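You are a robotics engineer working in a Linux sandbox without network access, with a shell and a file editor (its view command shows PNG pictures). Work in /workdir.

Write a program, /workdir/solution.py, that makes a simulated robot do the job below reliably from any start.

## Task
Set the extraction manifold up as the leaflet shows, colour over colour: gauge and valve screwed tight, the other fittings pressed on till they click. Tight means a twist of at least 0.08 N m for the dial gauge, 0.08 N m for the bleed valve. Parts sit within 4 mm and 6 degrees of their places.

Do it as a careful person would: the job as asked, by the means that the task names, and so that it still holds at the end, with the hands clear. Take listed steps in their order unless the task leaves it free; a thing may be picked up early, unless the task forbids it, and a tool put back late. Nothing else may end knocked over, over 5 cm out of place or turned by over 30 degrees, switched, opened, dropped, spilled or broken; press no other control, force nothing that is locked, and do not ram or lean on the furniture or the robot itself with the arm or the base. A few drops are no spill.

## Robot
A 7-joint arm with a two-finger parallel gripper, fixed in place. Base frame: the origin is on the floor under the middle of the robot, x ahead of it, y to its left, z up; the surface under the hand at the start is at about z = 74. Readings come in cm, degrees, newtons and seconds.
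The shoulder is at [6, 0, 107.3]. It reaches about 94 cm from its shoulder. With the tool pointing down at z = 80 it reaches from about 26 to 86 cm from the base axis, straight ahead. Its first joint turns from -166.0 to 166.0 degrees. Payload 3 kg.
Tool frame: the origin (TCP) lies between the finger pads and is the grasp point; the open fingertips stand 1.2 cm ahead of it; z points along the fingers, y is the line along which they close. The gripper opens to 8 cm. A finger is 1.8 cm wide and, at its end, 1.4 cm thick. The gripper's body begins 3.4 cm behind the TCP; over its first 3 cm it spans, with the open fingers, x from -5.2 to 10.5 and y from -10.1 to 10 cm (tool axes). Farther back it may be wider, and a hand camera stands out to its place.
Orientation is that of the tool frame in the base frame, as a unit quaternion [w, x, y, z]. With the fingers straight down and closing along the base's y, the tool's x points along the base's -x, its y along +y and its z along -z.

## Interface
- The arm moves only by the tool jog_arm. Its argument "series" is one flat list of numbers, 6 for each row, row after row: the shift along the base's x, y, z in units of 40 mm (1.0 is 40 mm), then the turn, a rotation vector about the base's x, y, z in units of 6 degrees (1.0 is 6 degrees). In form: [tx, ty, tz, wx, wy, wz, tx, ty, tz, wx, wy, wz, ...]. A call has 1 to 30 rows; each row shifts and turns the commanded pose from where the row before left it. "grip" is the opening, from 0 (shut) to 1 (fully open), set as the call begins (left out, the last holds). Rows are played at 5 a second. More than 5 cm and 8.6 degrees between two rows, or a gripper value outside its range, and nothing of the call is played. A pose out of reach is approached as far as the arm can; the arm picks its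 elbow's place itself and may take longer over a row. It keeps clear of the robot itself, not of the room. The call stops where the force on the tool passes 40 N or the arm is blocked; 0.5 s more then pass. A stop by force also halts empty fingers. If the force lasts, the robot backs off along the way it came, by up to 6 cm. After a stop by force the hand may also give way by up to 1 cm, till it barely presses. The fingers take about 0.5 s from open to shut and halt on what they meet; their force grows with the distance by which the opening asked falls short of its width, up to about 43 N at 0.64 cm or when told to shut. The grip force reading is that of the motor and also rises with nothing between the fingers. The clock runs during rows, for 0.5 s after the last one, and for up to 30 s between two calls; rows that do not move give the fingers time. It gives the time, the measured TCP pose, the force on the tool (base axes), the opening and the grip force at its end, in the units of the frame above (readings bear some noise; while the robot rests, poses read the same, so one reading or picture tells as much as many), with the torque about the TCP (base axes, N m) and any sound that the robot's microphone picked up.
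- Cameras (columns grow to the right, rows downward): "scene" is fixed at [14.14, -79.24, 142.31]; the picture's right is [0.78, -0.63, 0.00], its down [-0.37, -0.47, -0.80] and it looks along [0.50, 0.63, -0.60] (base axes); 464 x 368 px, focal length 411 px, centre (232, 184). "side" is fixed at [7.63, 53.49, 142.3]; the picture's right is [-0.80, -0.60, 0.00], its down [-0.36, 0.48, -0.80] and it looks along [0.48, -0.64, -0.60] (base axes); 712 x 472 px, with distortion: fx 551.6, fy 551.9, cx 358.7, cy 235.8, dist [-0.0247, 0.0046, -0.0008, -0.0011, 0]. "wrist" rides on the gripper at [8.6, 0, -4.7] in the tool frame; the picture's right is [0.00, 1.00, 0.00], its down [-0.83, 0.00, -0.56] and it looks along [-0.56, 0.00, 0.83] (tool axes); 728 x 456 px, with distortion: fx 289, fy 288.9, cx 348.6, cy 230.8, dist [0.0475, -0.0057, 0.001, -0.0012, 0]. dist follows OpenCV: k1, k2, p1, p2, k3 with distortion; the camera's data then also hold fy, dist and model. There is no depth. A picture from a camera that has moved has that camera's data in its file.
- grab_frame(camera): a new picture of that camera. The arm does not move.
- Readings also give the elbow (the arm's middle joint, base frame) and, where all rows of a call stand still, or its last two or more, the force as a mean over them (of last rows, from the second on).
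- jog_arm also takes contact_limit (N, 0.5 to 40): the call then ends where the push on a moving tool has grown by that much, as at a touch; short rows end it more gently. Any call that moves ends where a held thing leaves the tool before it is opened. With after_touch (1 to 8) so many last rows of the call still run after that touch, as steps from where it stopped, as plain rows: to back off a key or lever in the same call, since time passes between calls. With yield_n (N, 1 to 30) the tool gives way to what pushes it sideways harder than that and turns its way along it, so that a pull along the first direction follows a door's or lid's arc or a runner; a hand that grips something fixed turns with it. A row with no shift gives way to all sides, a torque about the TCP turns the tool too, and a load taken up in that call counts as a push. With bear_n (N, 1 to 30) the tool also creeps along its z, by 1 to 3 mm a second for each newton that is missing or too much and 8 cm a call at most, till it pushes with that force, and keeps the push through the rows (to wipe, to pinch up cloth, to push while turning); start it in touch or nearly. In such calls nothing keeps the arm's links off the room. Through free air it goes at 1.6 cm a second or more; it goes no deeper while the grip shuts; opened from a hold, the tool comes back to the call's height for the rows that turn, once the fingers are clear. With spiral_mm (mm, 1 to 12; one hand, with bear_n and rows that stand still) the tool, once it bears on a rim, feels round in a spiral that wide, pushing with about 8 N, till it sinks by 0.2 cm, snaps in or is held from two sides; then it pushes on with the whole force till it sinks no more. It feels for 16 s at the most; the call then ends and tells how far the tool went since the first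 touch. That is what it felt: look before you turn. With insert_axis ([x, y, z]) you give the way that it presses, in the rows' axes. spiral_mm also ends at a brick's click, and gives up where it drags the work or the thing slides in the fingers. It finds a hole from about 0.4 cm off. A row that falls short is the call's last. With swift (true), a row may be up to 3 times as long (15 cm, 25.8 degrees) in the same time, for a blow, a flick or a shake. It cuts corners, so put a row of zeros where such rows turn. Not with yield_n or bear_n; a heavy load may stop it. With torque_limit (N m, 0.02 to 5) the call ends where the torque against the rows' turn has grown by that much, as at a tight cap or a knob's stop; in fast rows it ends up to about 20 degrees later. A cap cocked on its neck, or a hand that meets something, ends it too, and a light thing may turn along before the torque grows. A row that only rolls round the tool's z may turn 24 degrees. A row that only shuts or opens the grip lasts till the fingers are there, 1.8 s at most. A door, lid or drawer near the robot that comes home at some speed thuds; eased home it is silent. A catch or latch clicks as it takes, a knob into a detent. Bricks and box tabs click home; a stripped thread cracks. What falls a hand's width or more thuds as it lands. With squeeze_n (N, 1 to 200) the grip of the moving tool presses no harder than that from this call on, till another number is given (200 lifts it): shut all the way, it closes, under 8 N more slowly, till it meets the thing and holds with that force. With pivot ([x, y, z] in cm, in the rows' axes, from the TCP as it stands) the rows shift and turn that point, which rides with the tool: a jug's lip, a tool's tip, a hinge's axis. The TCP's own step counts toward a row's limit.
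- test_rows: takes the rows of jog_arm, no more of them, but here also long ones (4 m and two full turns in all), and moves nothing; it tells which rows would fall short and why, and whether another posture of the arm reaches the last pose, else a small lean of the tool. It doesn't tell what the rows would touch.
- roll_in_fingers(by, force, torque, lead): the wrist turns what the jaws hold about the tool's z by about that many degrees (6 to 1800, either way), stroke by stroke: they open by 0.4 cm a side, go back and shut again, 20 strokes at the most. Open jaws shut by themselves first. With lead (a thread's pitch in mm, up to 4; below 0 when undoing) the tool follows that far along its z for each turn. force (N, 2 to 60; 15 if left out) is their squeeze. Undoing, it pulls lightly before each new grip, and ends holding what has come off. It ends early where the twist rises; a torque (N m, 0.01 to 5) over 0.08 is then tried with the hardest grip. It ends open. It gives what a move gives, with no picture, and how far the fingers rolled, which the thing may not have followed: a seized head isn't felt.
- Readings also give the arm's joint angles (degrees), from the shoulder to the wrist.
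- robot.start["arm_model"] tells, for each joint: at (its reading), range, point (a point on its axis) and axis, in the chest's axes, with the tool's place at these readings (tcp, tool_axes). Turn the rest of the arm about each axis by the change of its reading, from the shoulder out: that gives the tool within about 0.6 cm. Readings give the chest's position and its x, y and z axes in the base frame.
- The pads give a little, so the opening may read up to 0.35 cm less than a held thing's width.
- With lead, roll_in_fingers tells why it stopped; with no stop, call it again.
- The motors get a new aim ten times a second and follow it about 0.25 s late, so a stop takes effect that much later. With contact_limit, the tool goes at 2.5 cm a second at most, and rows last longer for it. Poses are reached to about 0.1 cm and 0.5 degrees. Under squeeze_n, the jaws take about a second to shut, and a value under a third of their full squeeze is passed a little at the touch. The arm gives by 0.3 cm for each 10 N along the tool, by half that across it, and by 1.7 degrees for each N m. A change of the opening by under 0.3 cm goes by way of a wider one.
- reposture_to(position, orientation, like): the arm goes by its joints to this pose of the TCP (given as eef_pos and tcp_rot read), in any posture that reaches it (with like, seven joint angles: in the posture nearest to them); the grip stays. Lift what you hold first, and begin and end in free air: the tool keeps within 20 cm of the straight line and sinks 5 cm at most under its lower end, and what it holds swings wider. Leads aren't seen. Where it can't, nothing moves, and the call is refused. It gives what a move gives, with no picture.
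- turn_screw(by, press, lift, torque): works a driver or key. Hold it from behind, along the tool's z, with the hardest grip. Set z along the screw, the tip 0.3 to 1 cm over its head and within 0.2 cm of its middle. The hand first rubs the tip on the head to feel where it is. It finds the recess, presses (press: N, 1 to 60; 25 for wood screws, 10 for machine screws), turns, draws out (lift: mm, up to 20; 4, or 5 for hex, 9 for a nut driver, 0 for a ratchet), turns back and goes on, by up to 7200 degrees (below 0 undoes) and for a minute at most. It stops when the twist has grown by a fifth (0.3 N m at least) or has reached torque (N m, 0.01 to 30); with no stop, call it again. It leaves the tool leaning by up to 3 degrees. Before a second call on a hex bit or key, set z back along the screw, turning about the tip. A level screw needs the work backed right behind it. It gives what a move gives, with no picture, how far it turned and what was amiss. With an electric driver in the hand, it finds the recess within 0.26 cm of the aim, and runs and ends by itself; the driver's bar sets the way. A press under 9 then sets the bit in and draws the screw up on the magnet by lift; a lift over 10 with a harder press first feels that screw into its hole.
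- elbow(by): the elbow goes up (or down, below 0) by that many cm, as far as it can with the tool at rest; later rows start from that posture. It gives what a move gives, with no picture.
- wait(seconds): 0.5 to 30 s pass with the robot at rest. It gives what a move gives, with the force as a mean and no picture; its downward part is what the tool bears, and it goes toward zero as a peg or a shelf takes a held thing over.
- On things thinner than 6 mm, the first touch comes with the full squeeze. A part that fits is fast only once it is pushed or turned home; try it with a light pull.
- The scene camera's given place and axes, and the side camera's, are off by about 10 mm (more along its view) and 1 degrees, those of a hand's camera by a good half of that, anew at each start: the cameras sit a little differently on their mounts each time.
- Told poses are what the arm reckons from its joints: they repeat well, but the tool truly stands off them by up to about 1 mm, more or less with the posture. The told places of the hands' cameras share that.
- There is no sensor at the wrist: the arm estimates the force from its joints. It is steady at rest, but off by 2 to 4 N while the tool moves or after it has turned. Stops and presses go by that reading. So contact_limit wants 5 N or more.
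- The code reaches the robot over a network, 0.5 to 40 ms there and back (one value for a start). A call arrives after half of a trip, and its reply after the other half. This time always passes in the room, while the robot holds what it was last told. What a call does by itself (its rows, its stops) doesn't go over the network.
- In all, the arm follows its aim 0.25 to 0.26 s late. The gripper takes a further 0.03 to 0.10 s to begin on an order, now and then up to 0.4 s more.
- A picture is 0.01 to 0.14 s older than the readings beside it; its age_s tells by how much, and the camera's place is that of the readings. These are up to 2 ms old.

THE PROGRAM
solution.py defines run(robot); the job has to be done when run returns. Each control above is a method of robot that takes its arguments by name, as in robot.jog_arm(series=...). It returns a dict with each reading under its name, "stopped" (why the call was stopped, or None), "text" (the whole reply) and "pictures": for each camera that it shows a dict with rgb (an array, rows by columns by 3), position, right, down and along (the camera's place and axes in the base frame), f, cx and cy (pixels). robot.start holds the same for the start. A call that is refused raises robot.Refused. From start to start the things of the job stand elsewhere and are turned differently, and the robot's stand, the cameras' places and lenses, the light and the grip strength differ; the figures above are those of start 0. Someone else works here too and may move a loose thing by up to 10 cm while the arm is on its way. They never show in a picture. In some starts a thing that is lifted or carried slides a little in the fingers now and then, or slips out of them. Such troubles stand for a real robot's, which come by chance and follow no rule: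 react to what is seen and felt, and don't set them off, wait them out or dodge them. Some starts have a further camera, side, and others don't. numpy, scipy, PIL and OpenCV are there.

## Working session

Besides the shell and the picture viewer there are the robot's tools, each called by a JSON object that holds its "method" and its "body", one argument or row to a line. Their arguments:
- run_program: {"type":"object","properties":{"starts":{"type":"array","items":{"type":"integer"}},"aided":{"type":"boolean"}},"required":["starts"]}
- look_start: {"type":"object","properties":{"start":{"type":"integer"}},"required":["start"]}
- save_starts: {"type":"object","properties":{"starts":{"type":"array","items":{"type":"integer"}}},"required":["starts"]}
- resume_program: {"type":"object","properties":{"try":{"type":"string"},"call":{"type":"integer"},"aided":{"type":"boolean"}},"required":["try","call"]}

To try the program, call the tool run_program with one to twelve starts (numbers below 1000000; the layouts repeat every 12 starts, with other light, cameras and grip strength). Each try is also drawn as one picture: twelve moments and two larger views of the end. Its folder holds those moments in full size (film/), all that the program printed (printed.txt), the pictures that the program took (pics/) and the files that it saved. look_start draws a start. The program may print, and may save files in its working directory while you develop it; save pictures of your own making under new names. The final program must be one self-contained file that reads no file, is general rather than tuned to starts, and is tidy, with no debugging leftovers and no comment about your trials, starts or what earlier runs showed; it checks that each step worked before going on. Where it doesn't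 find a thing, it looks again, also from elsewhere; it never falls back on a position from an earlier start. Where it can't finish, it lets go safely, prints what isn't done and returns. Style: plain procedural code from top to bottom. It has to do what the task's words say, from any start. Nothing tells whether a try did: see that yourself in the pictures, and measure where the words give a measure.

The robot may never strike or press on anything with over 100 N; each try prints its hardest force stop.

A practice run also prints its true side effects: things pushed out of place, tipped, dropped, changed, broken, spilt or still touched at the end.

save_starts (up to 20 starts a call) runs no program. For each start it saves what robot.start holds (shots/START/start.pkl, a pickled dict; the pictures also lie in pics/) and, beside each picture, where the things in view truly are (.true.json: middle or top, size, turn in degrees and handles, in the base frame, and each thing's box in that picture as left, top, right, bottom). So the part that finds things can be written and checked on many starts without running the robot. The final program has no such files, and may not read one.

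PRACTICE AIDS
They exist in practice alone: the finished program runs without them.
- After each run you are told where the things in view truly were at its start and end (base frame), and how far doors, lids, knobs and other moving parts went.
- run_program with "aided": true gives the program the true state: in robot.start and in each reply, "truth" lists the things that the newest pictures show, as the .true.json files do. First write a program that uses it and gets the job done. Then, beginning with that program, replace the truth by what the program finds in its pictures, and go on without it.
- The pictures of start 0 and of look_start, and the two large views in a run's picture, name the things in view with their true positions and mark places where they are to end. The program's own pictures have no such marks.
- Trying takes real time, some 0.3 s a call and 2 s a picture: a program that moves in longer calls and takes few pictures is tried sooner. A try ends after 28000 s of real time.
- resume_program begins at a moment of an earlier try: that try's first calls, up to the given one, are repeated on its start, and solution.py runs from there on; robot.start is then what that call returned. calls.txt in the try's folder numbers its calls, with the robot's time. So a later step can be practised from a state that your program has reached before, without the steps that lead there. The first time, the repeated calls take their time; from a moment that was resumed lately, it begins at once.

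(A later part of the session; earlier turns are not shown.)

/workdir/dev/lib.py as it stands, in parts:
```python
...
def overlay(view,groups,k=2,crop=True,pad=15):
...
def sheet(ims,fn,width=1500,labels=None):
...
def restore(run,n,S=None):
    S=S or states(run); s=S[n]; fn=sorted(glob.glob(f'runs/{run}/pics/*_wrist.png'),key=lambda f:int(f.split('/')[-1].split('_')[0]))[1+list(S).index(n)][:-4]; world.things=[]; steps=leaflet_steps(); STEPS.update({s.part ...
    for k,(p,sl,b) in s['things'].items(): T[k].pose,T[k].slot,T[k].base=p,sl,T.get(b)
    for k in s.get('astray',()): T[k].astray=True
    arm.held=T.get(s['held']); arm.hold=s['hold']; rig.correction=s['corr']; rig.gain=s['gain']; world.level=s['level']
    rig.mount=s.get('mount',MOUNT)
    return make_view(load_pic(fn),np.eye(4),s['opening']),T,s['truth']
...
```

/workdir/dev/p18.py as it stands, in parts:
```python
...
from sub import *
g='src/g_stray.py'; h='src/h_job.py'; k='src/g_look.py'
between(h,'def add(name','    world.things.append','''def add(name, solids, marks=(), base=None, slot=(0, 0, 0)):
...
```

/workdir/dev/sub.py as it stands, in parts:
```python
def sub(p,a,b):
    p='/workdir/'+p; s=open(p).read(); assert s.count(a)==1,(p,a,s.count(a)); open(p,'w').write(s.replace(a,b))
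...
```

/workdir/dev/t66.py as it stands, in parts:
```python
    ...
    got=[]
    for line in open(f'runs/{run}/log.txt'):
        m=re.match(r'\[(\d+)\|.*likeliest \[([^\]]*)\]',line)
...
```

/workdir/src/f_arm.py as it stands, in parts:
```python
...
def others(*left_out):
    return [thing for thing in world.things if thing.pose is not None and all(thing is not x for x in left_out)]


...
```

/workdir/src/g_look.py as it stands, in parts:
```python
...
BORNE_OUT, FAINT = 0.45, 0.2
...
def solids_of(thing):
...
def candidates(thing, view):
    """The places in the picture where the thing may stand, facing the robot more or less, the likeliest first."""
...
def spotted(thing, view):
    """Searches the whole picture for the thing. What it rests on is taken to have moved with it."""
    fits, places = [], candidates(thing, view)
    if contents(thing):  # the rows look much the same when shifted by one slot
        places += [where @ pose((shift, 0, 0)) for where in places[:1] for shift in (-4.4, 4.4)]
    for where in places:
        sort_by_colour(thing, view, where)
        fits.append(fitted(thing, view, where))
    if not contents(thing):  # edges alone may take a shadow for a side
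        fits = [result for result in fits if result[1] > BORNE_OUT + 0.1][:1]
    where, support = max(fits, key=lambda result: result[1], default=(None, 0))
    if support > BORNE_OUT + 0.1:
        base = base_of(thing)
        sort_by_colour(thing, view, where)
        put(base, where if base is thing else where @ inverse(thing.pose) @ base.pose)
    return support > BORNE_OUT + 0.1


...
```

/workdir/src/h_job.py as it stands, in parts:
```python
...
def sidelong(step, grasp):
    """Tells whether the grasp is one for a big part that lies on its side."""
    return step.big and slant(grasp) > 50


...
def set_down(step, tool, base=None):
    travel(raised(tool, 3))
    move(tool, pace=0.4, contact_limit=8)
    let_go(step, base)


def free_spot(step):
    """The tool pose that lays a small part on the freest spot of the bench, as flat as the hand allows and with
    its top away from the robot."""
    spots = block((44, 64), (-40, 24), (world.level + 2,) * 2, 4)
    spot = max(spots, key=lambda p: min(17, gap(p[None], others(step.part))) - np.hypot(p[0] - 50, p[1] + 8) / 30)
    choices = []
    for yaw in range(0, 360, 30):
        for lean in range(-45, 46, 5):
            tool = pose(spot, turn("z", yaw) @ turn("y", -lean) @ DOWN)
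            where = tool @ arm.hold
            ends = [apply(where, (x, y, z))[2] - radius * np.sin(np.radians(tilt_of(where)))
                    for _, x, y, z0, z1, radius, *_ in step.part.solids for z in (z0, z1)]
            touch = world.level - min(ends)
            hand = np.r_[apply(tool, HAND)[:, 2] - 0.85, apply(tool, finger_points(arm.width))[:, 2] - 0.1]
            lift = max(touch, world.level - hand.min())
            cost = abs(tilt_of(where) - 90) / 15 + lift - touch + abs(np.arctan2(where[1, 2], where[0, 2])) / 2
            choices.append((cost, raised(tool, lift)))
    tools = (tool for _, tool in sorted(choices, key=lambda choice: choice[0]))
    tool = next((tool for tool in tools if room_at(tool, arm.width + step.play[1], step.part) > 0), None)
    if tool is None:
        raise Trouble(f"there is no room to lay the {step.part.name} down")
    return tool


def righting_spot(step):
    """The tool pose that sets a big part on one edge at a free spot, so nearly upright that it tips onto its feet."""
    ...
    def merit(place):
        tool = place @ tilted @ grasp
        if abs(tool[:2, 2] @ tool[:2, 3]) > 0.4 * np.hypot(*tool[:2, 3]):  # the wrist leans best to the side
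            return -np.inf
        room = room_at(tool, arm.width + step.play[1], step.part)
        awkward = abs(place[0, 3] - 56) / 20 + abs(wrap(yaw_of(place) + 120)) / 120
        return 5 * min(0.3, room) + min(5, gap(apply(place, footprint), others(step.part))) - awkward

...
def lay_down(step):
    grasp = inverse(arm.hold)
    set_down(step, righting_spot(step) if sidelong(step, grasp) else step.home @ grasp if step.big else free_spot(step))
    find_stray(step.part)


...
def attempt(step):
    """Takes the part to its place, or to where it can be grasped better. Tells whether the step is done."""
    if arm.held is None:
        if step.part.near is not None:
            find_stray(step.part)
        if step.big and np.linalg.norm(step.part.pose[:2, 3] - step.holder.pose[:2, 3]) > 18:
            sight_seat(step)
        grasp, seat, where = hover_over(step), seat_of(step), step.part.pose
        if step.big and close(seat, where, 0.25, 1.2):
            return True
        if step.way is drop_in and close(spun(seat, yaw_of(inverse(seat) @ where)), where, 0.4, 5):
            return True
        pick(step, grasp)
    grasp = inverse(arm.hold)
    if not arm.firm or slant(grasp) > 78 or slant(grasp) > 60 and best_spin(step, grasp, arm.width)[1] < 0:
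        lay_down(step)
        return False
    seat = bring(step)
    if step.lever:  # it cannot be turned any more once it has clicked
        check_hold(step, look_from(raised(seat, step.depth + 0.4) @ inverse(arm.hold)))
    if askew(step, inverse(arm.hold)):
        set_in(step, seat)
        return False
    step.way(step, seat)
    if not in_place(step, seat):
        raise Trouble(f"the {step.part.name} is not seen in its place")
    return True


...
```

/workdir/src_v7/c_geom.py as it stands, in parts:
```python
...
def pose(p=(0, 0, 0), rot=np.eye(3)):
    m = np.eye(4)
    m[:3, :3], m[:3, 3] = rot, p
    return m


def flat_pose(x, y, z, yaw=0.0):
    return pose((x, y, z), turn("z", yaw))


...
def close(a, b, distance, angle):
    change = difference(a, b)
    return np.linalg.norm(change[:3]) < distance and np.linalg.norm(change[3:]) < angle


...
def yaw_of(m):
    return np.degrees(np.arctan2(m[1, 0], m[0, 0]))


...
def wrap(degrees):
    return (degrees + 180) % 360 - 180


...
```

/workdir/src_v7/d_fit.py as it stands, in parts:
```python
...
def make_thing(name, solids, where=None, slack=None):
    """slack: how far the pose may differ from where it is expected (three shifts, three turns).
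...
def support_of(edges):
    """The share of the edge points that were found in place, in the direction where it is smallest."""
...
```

```bash
cd /workdir && cat src/d_fit.py | sed -n 95,215p; grep -H " fit " runs/0[2-5]*/log.txt | sed 's/runs\///; s/\/log.txt//' | python3 -c "
import sys,re,numpy as np
rows=[]
for l in sys.stdin:
    m=re.match(r'(\S+?):\[(\d+)\|\d+\]\s+(\S+) fit (tank|rack|gasket|lid) (\S+) d \[(.*?)\](?: err \[(.*?)\] yaw (\S+))?',l)
    if not m or not m[7]: continue
    e=np.array(m[7].split(),float)
    if m[3] in('survey','stays','search_ben') and float(m[5])>0.45 and np.linalg.norm(e[:2])>1.2: print(m[1],m[2],m[3],m[4],m[5],e.round(1),m[8])
"; grep -n "tank" runs/026_start19/log.txt | head
```

```text
    return np.vstack(points), np.vstack(directions), np.concatenate(owners)


def visible_edges(view, thing, scene):
    """The points of the thing's outline that the view shows, and the change of colour across each
    (zero for steel against grey, which may be the lighter or the darker)."""
    camera = camera_of(view)
    to_camera = inverse(camera) @ thing.pose
    eye = inverse(to_camera)[:3, 3]
    points, directions, owners = outline(thing.solids, eye, 4 * np.linalg.norm(eye) / view.focal[0])
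    seen = apply(to_camera, points)
    pixels = project(view, seen)
    size = np.array(view.image.shape[1::-1])
    keep = (seen[:, 2] > 3) & (pixels > 6).all(1) & (pixels < size - 7).all(1)
    points, directions, owners, seen = points[keep], directions[keep], owners[keep], seen[keep]
    distance = np.linalg.norm(seen, axis=1)
    rays = seen / distance[:, None]
    along = directions @ to_camera[:3, :3].T
    across = np.cross(rays, along)
    across /= np.linalg.norm(across, axis=1, keepdims=True) + 1e-9
    probes = np.vstack([rays + across * k / view.focal[0] for k in (-2.2, -0.3, 0.3, 2.2)])
    others = [other for other in scene if other is not thing and other.pose is not None]
    depth, paint, top = (a.reshape(4, -1) for a in cast(
        [thing, fingers_in(view)] + others, camera[:3, 3], probes @ camera[:3, :3].T))
    colour = RGB[paint] * np.where(top, 1.0, 0.8)[..., None]
    change = colour[2] - colour[1]
    shiny = (paint[1:3] == PAINTS.index("steel")).any(0) & (np.linalg.norm(change, axis=1) < 60)
    keep = (abs(np.minimum(depth[1], depth[2]) - distance) < 0.4) & (shiny | (np.linalg.norm(change, axis=1) > 12))
    change[shiny] = 0
    keep &= (paint[0] == paint[1]) & (paint[2] == paint[3]) & (paint != PAINTS.index("vague")).all(0)
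    keep &= (paint[1] != paint[2]) | (paint[1] == PAINTS.index("tray"))
    pixels = project(view, seen)
    tangent = project(view, seen + 0.01 * along) - pixels
    normal = np.c_[-tangent[:, 1], tangent[:, 0]] / (np.linalg.norm(tangent, axis=1, keepdims=True) + 1e-12)
    normal *= np.sign(((project(view, seen + 0.01 * across) - pixels) * normal).sum(1, keepdims=True))
    return Record(view=view, thing=thing, points=points[keep], normal=normal[keep], change=change[keep],
                  owners=owners[keep], found=pixels[keep])


def search_edges(edges, reach):
    """Looks across each edge point, up to reach pixels either way, for its change of colour."""
    view, normal = edges.view, edges.normal
    pixels = edges.found
    steps = np.arange(-reach - 1.5, reach + 1.6, 0.5)
    line = pixels[:, None] + steps[None, :, None] * normal[:, None]
    tangent = np.c_[normal[:, 1], -normal[:, 0]][:, None]
    profile = sum(sample(view.image, line + k * tangent) for k in (-1, 0, 1)) / 3
    slope = profile[:, 4:] - profile[:, :-4]
    contrast = np.linalg.norm(edges.change, axis=1)
    steepness = np.linalg.norm(slope, axis=2) + 1e-6
    match = np.maximum((slope * edges.change[:, None]).sum(2) / (contrast[:, None] + 1e-6), 0) ** 2 / steepness
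    match, contrast = np.where(contrast[:, None] > 0, match, steepness), np.where(contrast > 0, contrast, 20)
    offsets = steps[2:-2]
    peak = (match[:, 1:-1] >= match[:, :-2]) & (match[:, 1:-1] > match[:, 2:])
    merit = np.minimum(match[:, 1:-1], contrast[:, None]) * peak * np.exp(-0.5 * (offsets[1:-1] / reach) ** 2)
    k, rows = merit.argmax(1) + 1, np.arange(len(pixels))
    before, at, after = match[rows, k - 1], match[rows, k], match[rows, k + 1]
    shift = offsets[k] + 0.25 * np.clip((before - after) / (before - 2 * at + after - 1e-9), -1, 1)
    edges.found = pixels + shift[:, None] * normal
    edges.trust = (merit.max(1) > 0) * (at > 3 + 0.1 * contrast) * np.clip(at / 25, 0.2, 1)


def edge_errors(edges):
    """Pixels by which each edge point is off, and their change with the thing's and the camera's pose."""
    view = edges.view
    to_camera = inverse(camera_of(view)) @ edges.thing.pose
    seen = apply(to_camera, edges.points)
    error = ((project(view, seen) - edges.found) * edges.normal).sum(1)
    push = np.c_[edges.normal, -(edges.normal * seen[:, :2]).sum(1) / seen[:, 2]] * view.focal[0] / seen[:, 2:]
    own = push @ to_camera[:3, :3]
    return (error, np.c_[own, np.radians(np.cross(edges.points, own))],
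            -np.c_[push, np.radians(np.cross(seen, push))])


def fit(things, views, scene=(), reaches=(8, 5, 3, 2), calibrate=False):
    """Moves the things till their outlines lie on the pictures; with calibrate, the camera's mount too."""
    scene = list(things) + [other for other in scene if all(other is not thing for thing in things)]
    expected = [thing.pose for thing in things]
    slack = [thing.slack for thing in things]
    if calibrate:
        slack += [(2, 2, 2, 2, 2, 2)] + [(0.03, 0.03, 0.03, 0.05, 0.05, 0.05)] * len(views)
    motions = block_diag(*[np.diag(s) if np.ndim(s) == 1 else s for s in slack])
    prior = np.linalg.inv(motions.T @ motions)
    for reach in reaches:
        groups = [(i, j, visible_edges(view, thing, scene))
                  for i, thing in enumerate(things) for j, view in enumerate(views)]
        groups = [group for group in groups if len(group[2].points) > 3]
        for _, _, edges in groups:
            search_edges(edges, reach)
        for _ in range(4):
            state = [difference(a, thing.pose) for a, thing in zip(expected, things)]
            if calibrate:
                state += [difference(np.eye(4), m) for m in [rig.correction] + [view.offset for view in views]]
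            normal, pull = prior.copy(), -prior @ np.ravel(state)
            for i, j, edges in groups:
                error, by_thing, by_camera = edge_errors(edges)
                blocks = [i, len(things), len(things) + 1 + j] if calibrate else [i]
                columns = np.ravel([range(6 * b, 6 * b + 6) for b in blocks])
                slopes = np.hstack([by_thing, by_camera, by_camera][:len(blocks)])
                weight = edges.trust / (1 + (error / (0.3 * reach)) ** 2) ** 2
                normal[np.ix_(columns, columns)] += slopes.T @ (slopes * weight[:, None])
                pull[columns] -= slopes.T @ (weight * error)
            steps = [step_pose(six) for six in np.linalg.solve(normal, pull).reshape(-1, 6)]
            for thing, step in zip(things, steps):
                thing.pose = thing.pose @ step
            if calibrate:
                rig.correction = rig.correction @ steps[len(things)]
                for view, step in zip(views, steps[len(things) + 1:]):
                    view.offset = view.offset @ step
    return [edges for _, _, edges in groups]


def support_of(edges):
    """The share of the edge points that were found in place, in the direction where it is smallest."""
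    error, slopes, _ = edge_errors(edges)
    telling = slopes[:, :3] ** 2
    good = (abs(error) < 1.2) & (edges.trust > 0)
    spare = 0.05 * telling.sum() + 3 * telling.max()
    return min((telling[good].sum(0) + spare * good.mean()) / (telling.sum(0) + spare)) * min(1, good.sum() / 15)


020_start2 2 search_ben lid 0.98 [ 1.3  0.7 -0.6] -0.4
022_start13 20 survey gasket 0.84 [ 1.3 -0.  -0. ] 0.2
022_start13 128 stays gasket 0.54 [ 1.4 -0.   0. ] 0.2
022_start13 130 search_ben gasket 0.84 [ 1.3 -0.  -0. ] 0.2
022_start17 127 stays gasket 0.59 [ 1.2 -0.   0. ] 0.2
022_start17 131 stays gasket 0.83 [ 1.2 -0.   0.1] 0.2
022_start17 135 stays gasket 0.83 [ 1.3 -0.   0.1] 0.2
022_start17 139 stays gasket 0.83 [ 1.3 -0.   0.1] 0.2
022_start19 16 survey tank 0.54 [-17.7   0.    0. ] 0.3
022_start20 2 search_ben lid 0.98 [ 0.3  1.2 -0.7] 0.2
022_start21 2 search_ben lid 0.96 [1.5 0.2 0.1] -0.4
025_start24 206 search_ben gasket 0.89 [ 1.2  0.  -0.1] 0.0
025_start26 294 stays gasket 0.83 [1.4 0.  0.1] -0.3
025_start26 296 stays gasket 0.74 [ 1.2 -0.   0.1] -0.2
025_start26 298 stays gasket 0.53 [ 1.3 -0.   0.1] -0.3
025_start27 242 stays gasket 0.84 [ 1.4 -0.1  0. ] -0.2
025_start27 246 stays gasket 0.83 [ 1.4 -0.1  0. ] -0.2
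025_start27 250 stays gasket 0.83 [ 1.4 -0.1  0. ] -0.2
025_start27 254 stays gasket 0.84 [ 1.4 -0.1  0. ] -0.2
025_start27 258 stays gasket 0.85 [ 1.4 -0.1  0. ] -0.2
025_start27 262 stays gasket 0.83 [ 1.4 -0.1  0. ] -0.2
025_start27 266 stays gasket 0.83 [ 1.4 -0.1  0. ] -0.2
025_start27 270 stays gasket 0.84 [ 1.4 -0.   0. ] -0.2
025_start27 274 stays gasket 0.83 [ 1.4 -0.1  0. ] -0.2
025_start27 278 stays gasket 0.83 [ 1.4 -0.1  0. ] -0.2
025_start27 282 stays gasket 0.83 [ 1.4 -0.1  0. ] -0.2
025_start27 286 stays gasket 0.85 [ 1.4 -0.1  0. ] -0.2
025_start27 290 stays gasket 0.83 [ 1.4 -0.1  0. ] -0.2
025_start27 294 stays gasket 0.83 [ 1.4 -0.1  0. ] -0.2
025_start27 298 stays gasket 0.83 [ 1.4 -0.1  0. ] -0.2
025_start27 302 stays gasket 0.83 [ 1.4 -0.1 -0. ] -0.2
025_start27 306 stays gasket 0.83 [ 1.4 -0.1  0. ] -0.2
025_start27 310 stays gasket 0.84 [ 1.4 -0.1  0. ] -0.2
025_start29 152 stays gasket 0.66 [1.3 0.  0.1] 0.0
025_start29 154 stays gasket 0.59 [1.3 0.  0.1] 0.1
026_start13 20 survey gasket 0.83 [ 1.2 -0.  -0.1] 0.3
026_start19 16 survey tank 0.58 [-17.7   0.    0. ] 0.1
026_start20 2 search_ben lid 0.97 [ 0.3  1.2 -0.7] 0.1
026_start21 2 search_ben lid 0.95 [1.5 0.2 0.1] -0.4
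027_start20 2 search_ben lid 0.97 [ 0.3  1.2 -0.7] 0.2
027_start21 2 search_ben lid 0.95 [1.5 0.2 0.1] -0.4
027_start23 56 search_ben gasket 0.85 [ 1.3 -0.1  0. ] 0.0
033_start13 20 survey gasket 0.83 [ 1.2 -0.  -0.1] 0.3
036_start66 20 survey gasket 0.79 [ 1.2 -0.  -0.1] 0.3
057_start13 20 survey gasket 0.83 [ 1.3 -0.  -0.1] 0.3
057_start19 16 survey tank 0.56 [-17.7   0.    0. ] 0.2
057_start20 2 search_ben lid 0.97 [ 0.3  1.2 -0.7] 0.2
11:[16|21]    survey fit tank 0.05 d [ 0.24  0.15  0.    0.   -0.    0.16] err [12.39 31.49  0.01] yaw -39.8 tilt 0.0/0
12:[16|21]    survey fit tank 0.58 d [-0.26 -0.09  0.   -0.   -0.    1.14] err [-17.74   0.02   0.01] yaw 0.1 tilt 0.0/0
52:[50|80]    stays fit tank 0.10 d [ 0.17  0.05  0.01  0.01 -0.    0.03] err [-17.57   0.08   0.03] yaw 0.2 tilt 0.0/0
53:[50|80] search_bench tank
54:[52|83]    search_ben fit tank 1.00 d [ 0.18 -0.02  0.02  0.02  0.    1.01] err [0.05 0.14 0.03] yaw 0.0 tilt 0.0/0
55:[52|83]    search_ben fit tank 1.00 d [-1.8  -0.44  0.01  0.02  0.    3.98] err [0.06 0.16 0.02] yaw -0.0 tilt 0.0/0
```

```bash
cd /workdir && cat > /tmp/t1.py <<'E'
exec(open('/workdir/dev/lib.py').read())
import os; os.chdir('/workdir')
v,T,tr=restore('057_start19',16)
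t=T['tank']; print(t.pose)
ims=[]
for w in candidates(t,v)+[flat_pose(55.8,-10,world.level,-110)]:
    t.pose=w; print(w[:3,3],yaw_of(w))
    trial=make_thing(t.name,solids_of(t),w,t.slack); g=fit([trial],[v],others(t)); print(support_of(g[0]) if g else None)
    ims.append(overlay(v,g,1,crop=False))
sheet(ims[-2:],'o.png')
E
python3 /tmp/t1.py
```

```text
None
[ 60.9   -43.2    73.966] -150.0
0.0737129898132454
[61.7    6.4   73.966] -111.00000000000001
0.5453884584352848
[ 55.8   -10.     73.966] -109.99999999999999
0.9642968710088953
```

View /workdir/o.png

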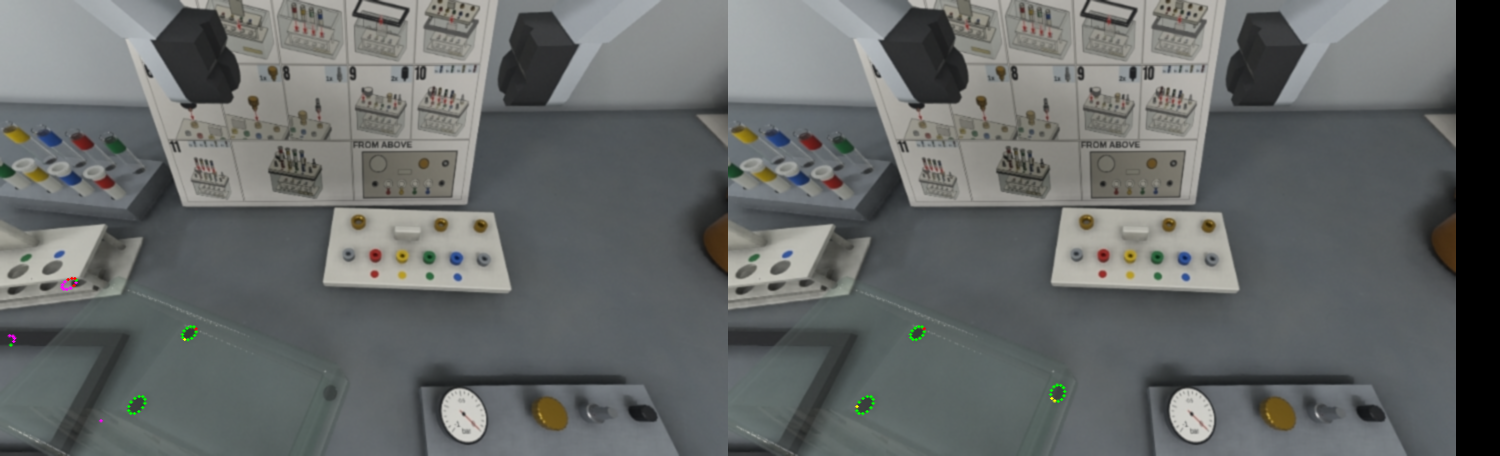

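```bash
cd /workdir && grep -h "gasket" runs/033_start13/log.txt runs/036_start66/log.txt runs/057_start13/log.txt | grep -v "0\.[0-3][0-9] d" | cut -c1-150 | head -30; python3 - <<'E'
exec(open('/workdir/dev/sub.py').read())
sub('src/g_look.py','''    fits, places = [], candidates(thing, view)
''','''    fits, places = [], candidates(thing, view)
    enough = 0.72 if thing.name == "tank" else 0.55  # two of the tank's feet alone also fit a place beside it
''')
sub('src/g_look.py','if result[1] > BORNE_OUT + 0.1][:1]','if result[1] > enough][:1]')
sub('src/g_look.py','''    if support > BORNE_OUT + 0.1:
        base''','''    if support > enough:
        base''')
sub('src/g_look.py','    return support > BORNE_OUT + 0.1\n','    return support > enough\n')
sub('src/h_job.py','''        if step.big and np.linalg.norm(step.part.pose[:2, 3] - step.holder.pose[:2, 3]) > 18:
''','''        if step.big and not (step.part.astray and close(step.part.pose, step.holder.pose, 19, 360)):
''')
E
grep -n "sight_seat" -B3 -A3 src/h_job.py | tail -12
```

```text
[20|36]    survey fit gasket 0.96 d [ 0.01 -0.05  0.03 -0.02  0.04  0.29] err [ 0.04 -0.04 -0.03] yaw 0.3 tilt 0.0/0
[20|36]    survey fit gasket 0.83 d [-0.82 -0.06 -0.   -0.    0.01  0.26] err [ 1.25 -0.03 -0.06] yaw 0.3 tilt 0.0/0
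[20|36]    survey fit gasket 0.98 d [-0.32 -0.05 -0.02 -0.03 -0.    0.26] err [-0.02 -0.05 -0.08] yaw 0.3 tilt 0.0/0
[20|36]    survey fit gasket 0.79 d [-1.07 -0.04 -0.02 -0.03  0.    0.29] err [ 1.23 -0.05 -0.09] yaw 0.3 tilt 0.0/0
[119|182] mount gasket
[123|189]    stays fit gasket 1.00 d [-0.07  0.13  0.02  0.01  0.01 -0.08] err [-0.09  0.08 -0.06] yaw 0.2 tilt 0.0/0
[125|194]    stays fit gasket 1.00 d [ 0.05 -0.05  0.06  0.01  0.02  0.02] err [-0.04  0.03  0.  ] yaw 0.2 tilt 0.0/0
[130|199]    g fit gasket 1.00 d [ 0.08 -0.   -0.01 -0.07  0.05  0.14] err [-0.02 -0.02 -0.07] yaw 0.1 tilt 0.0/0
[134|205]    g fit gasket 1.00 d [ 0.    0.    0.   -0.04  0.01 -0.05] err [-0.07  0.05 -0.01] yaw 0.2 tilt 0.3/0
[143|219]    TRUTH gasket [56.7, -11.1, 87.1] -62.0 -> [56.6, -11.1, 85.3] -62.0 0
[143|219]    in_place fit gasket 0.74 d [-0.13 -0.1  -0.   -0.09  0.14  0.1 ] err [-0.06  0.03 -0.01] yaw 0.4 tilt 0.2/0
[145|223]    stays fit gasket 0.81 d [-0.01  0.01 -0.01 -0.02 -0.02 -0.12] err [-0.07  0.04 -0.02] yaw 0.3 tilt 0.2/0
[20|40]    survey fit gasket 0.95 d [ 0.1  -0.01  0.03 -0.02  0.03  0.27] err [ 0.04 -0.02 -0.03] yaw 0.3 tilt 0.0/0
[20|40]    survey fit gasket 0.83 d [-0.72 -0.01 -0.01 -0.01  0.    0.27] err [ 1.26 -0.   -0.06] yaw 0.3 tilt 0.0/0
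[87|194] mount gasket
[91|200]    stays fit gasket 1.00 d [ 0.06 -0.02  0.05 -0.01  0.01 -0.01] err [ 0.1  -0.04  0.02] yaw 0.3 tilt 0.1/0
[93|205]    stays fit gasket 1.00 d [-0.05  0.03  0.01  0.    0.   -0.  ] err [ 0.05 -0.01  0.03] yaw 0.3 tilt 0.1/0
[98|211]    g fit gasket 0.82 d [0.02 0.02 0.1  0.27 0.02 0.19] err [ 0.09 -0.05  0.  ] yaw 0.2 tilt 0.2/0
[102|216]    g fit gasket 0.90 d [ 0.01  0.    0.    0.03  0.   -0.07] err [ 0.1  -0.05  0.02] yaw 0.3 tilt 0.1/0
[111|230]    TRUTH gasket [54.4, -11.4, 87.1] -96.0 -> [54.4, -11.4, 85.3] -95.0 0
[111|230]    in_place fit gasket 0.81 d [-0.04 -0.01  0.04 -0.01  0.05  0.01] err [ 0.03 -0.06  0.04] yaw -0.4 tilt 0.1/0
[113|234]    stays fit gasket 0.91 d [ 0.03  0.03 -0.04 -0.01  0.   -0.03] err [ 0.05 -0.03 -0.  ] yaw -0.5 tilt 0.1/0
[135|296]    stays fit gasket 0.87 d [ 0.01  0.01  0.01  0.01  0.   -0.02] err [ 0.06 -0.02  0.01] yaw -0.5 tilt 0.1/0
539:def sight_seat(step):
540-    """Looks at a big part's seat while the hand is still empty."""
541-    for _ in range(4):
542-        above = flat_pose(*step.holder.pose[:2, 3], world.level, yaw_of(step.holder.pose)) @ hand_pose((0, -5, 25), 90)
--
551-        if step.part.near is not None:
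552-            find_stray(step.part)
553-        if step.big and not (step.part.astray and close(step.part.pose, step.holder.pose, 19, 360)):
554:            sight_seat(step)
555-        grasp, seat, where = hover_over(step), seat_of(step), step.part.pose
556-        if step.big and close(seat, where, 0.25, 1.2):
557-            return True
```

```bash
cd /workdir && python3 - <<'E'
exec(open('/workdir/dev/sub.py').read())
sub('src/h_job.py','''        if step.big and not (step.part.astray and close(step.part.pose, step.holder.pose, 19, 360)):
''','''        hides_seat = step.part.astray and np.linalg.norm(step.part.pose[:2, 3] - step.holder.pose[:2, 3]) < 18
        if step.big and not hides_seat:
''')
sub('src/h_job.py','''def free_spot(step):
''','''def misses_near(step, point):
    return sum(np.linalg.norm(point[:2] - miss[:2, 3]) < 10 for miss in step.misses)


def free_spot(step):
''')
sub('src/h_job.py','''    spot = max(spots, key=lambda p: min(17, gap(p[None], others(step.part))) - np.hypot(p[0] - 50, p[1] + 8) / 30)
''','''    rooms = [min(17, gap(p[None], others(step.part))) - 4 * misses_near(step, p) for p in spots]
    spot = spots[np.argmax(rooms - np.hypot(spots[:, 0] - 50, spots[:, 1] + 8) / 30)]
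''')
sub('src/h_job.py','''+ abs(wrap(yaw_of(place) + 120)) / 120
''','''+ abs(wrap(yaw_of(place) + 120)) / 120 + 2 * misses_near(step, tool[:3, 3])
''')
sub('src/h_job.py','''    set_down(step, righting_spot(step) if sidelong(step, grasp) else step.home @ grasp if step.big else free_spot(step))
''','''    tool = righting_spot(step) if sidelong(step, grasp) else step.home @ grasp if step.big else free_spot(step)
    step.misses.append(tool)
    set_down(step, tool)
    step.misses.pop()
''')
E
awk 'length>120{print FILENAME": "FNR}' src/*.py; dev/mk.sh; python3 dev/names.py; dev/mk.sh dev/log.py; python3 -c "import ast;ast.parse(open('solution.py').read())"; cat dev/ev.py | head -40
```

```text
unused globals []
import sys,re,numpy as np
L=open(f'/workdir/runs/{sys.argv[1]}/log.txt').read().splitlines(); W=int(sys.argv[2]) if len(sys.argv)>2 else 150
cur=None; sinks=0; out=[]
for l in L:
    m=re.match(r'\[(\d+)\|\d+\] mount (.*)',l)
    if m: cur=m[2]; sinks=0; continue
    show=' ! ' in l or 'thud' in l or 'pop' in l or 'crack' in l or 'left the tool' in l or '40 N' in l or ('search_bench' in l and cur) or ' * ' in l
    if 'TEXT' in l: show=False
    if ' sink ' in l: sinks+=1; show=sinks in(2,7)
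    m=re.search(r'TRUTH (.*?) \[',l)
    if m and m[1]!=cur: show=True
    m=re.search(r'(check_hold|in_place|g|stays|still_ther) fit (.*?) (\d\.\d\d) d \[(.*?)\]',l)
    if m:
        d=np.array(m[4].split(),float); s=float(m[3])
        if m[1] in('g','check_hold','in_place') and m[2]==cur and s<0.3 and len(sys.argv)>4: show=True
        if m[1] in('stays','still_ther') and (s<0.45 or abs(d[:3]).max()>0.5): show=True
    m=re.search(r'room (-?[\d.]+)',l)
    if m and float(m[1])<-0.3: show=True
    if show: out.append(re.sub(r'\s+',' ',re.sub(r'jog_arm stopped in row \d*: the force on the tool changed.*tool got','touch',l.replace('np.float64','')))[:W]+f' <{cur}>')
print('\n'.join(out[:int(sys.argv[3]) if len(sys.argv)>3 else 14])+(f'\n..{len(out)} lines' if len(out)>14 else ''))
```

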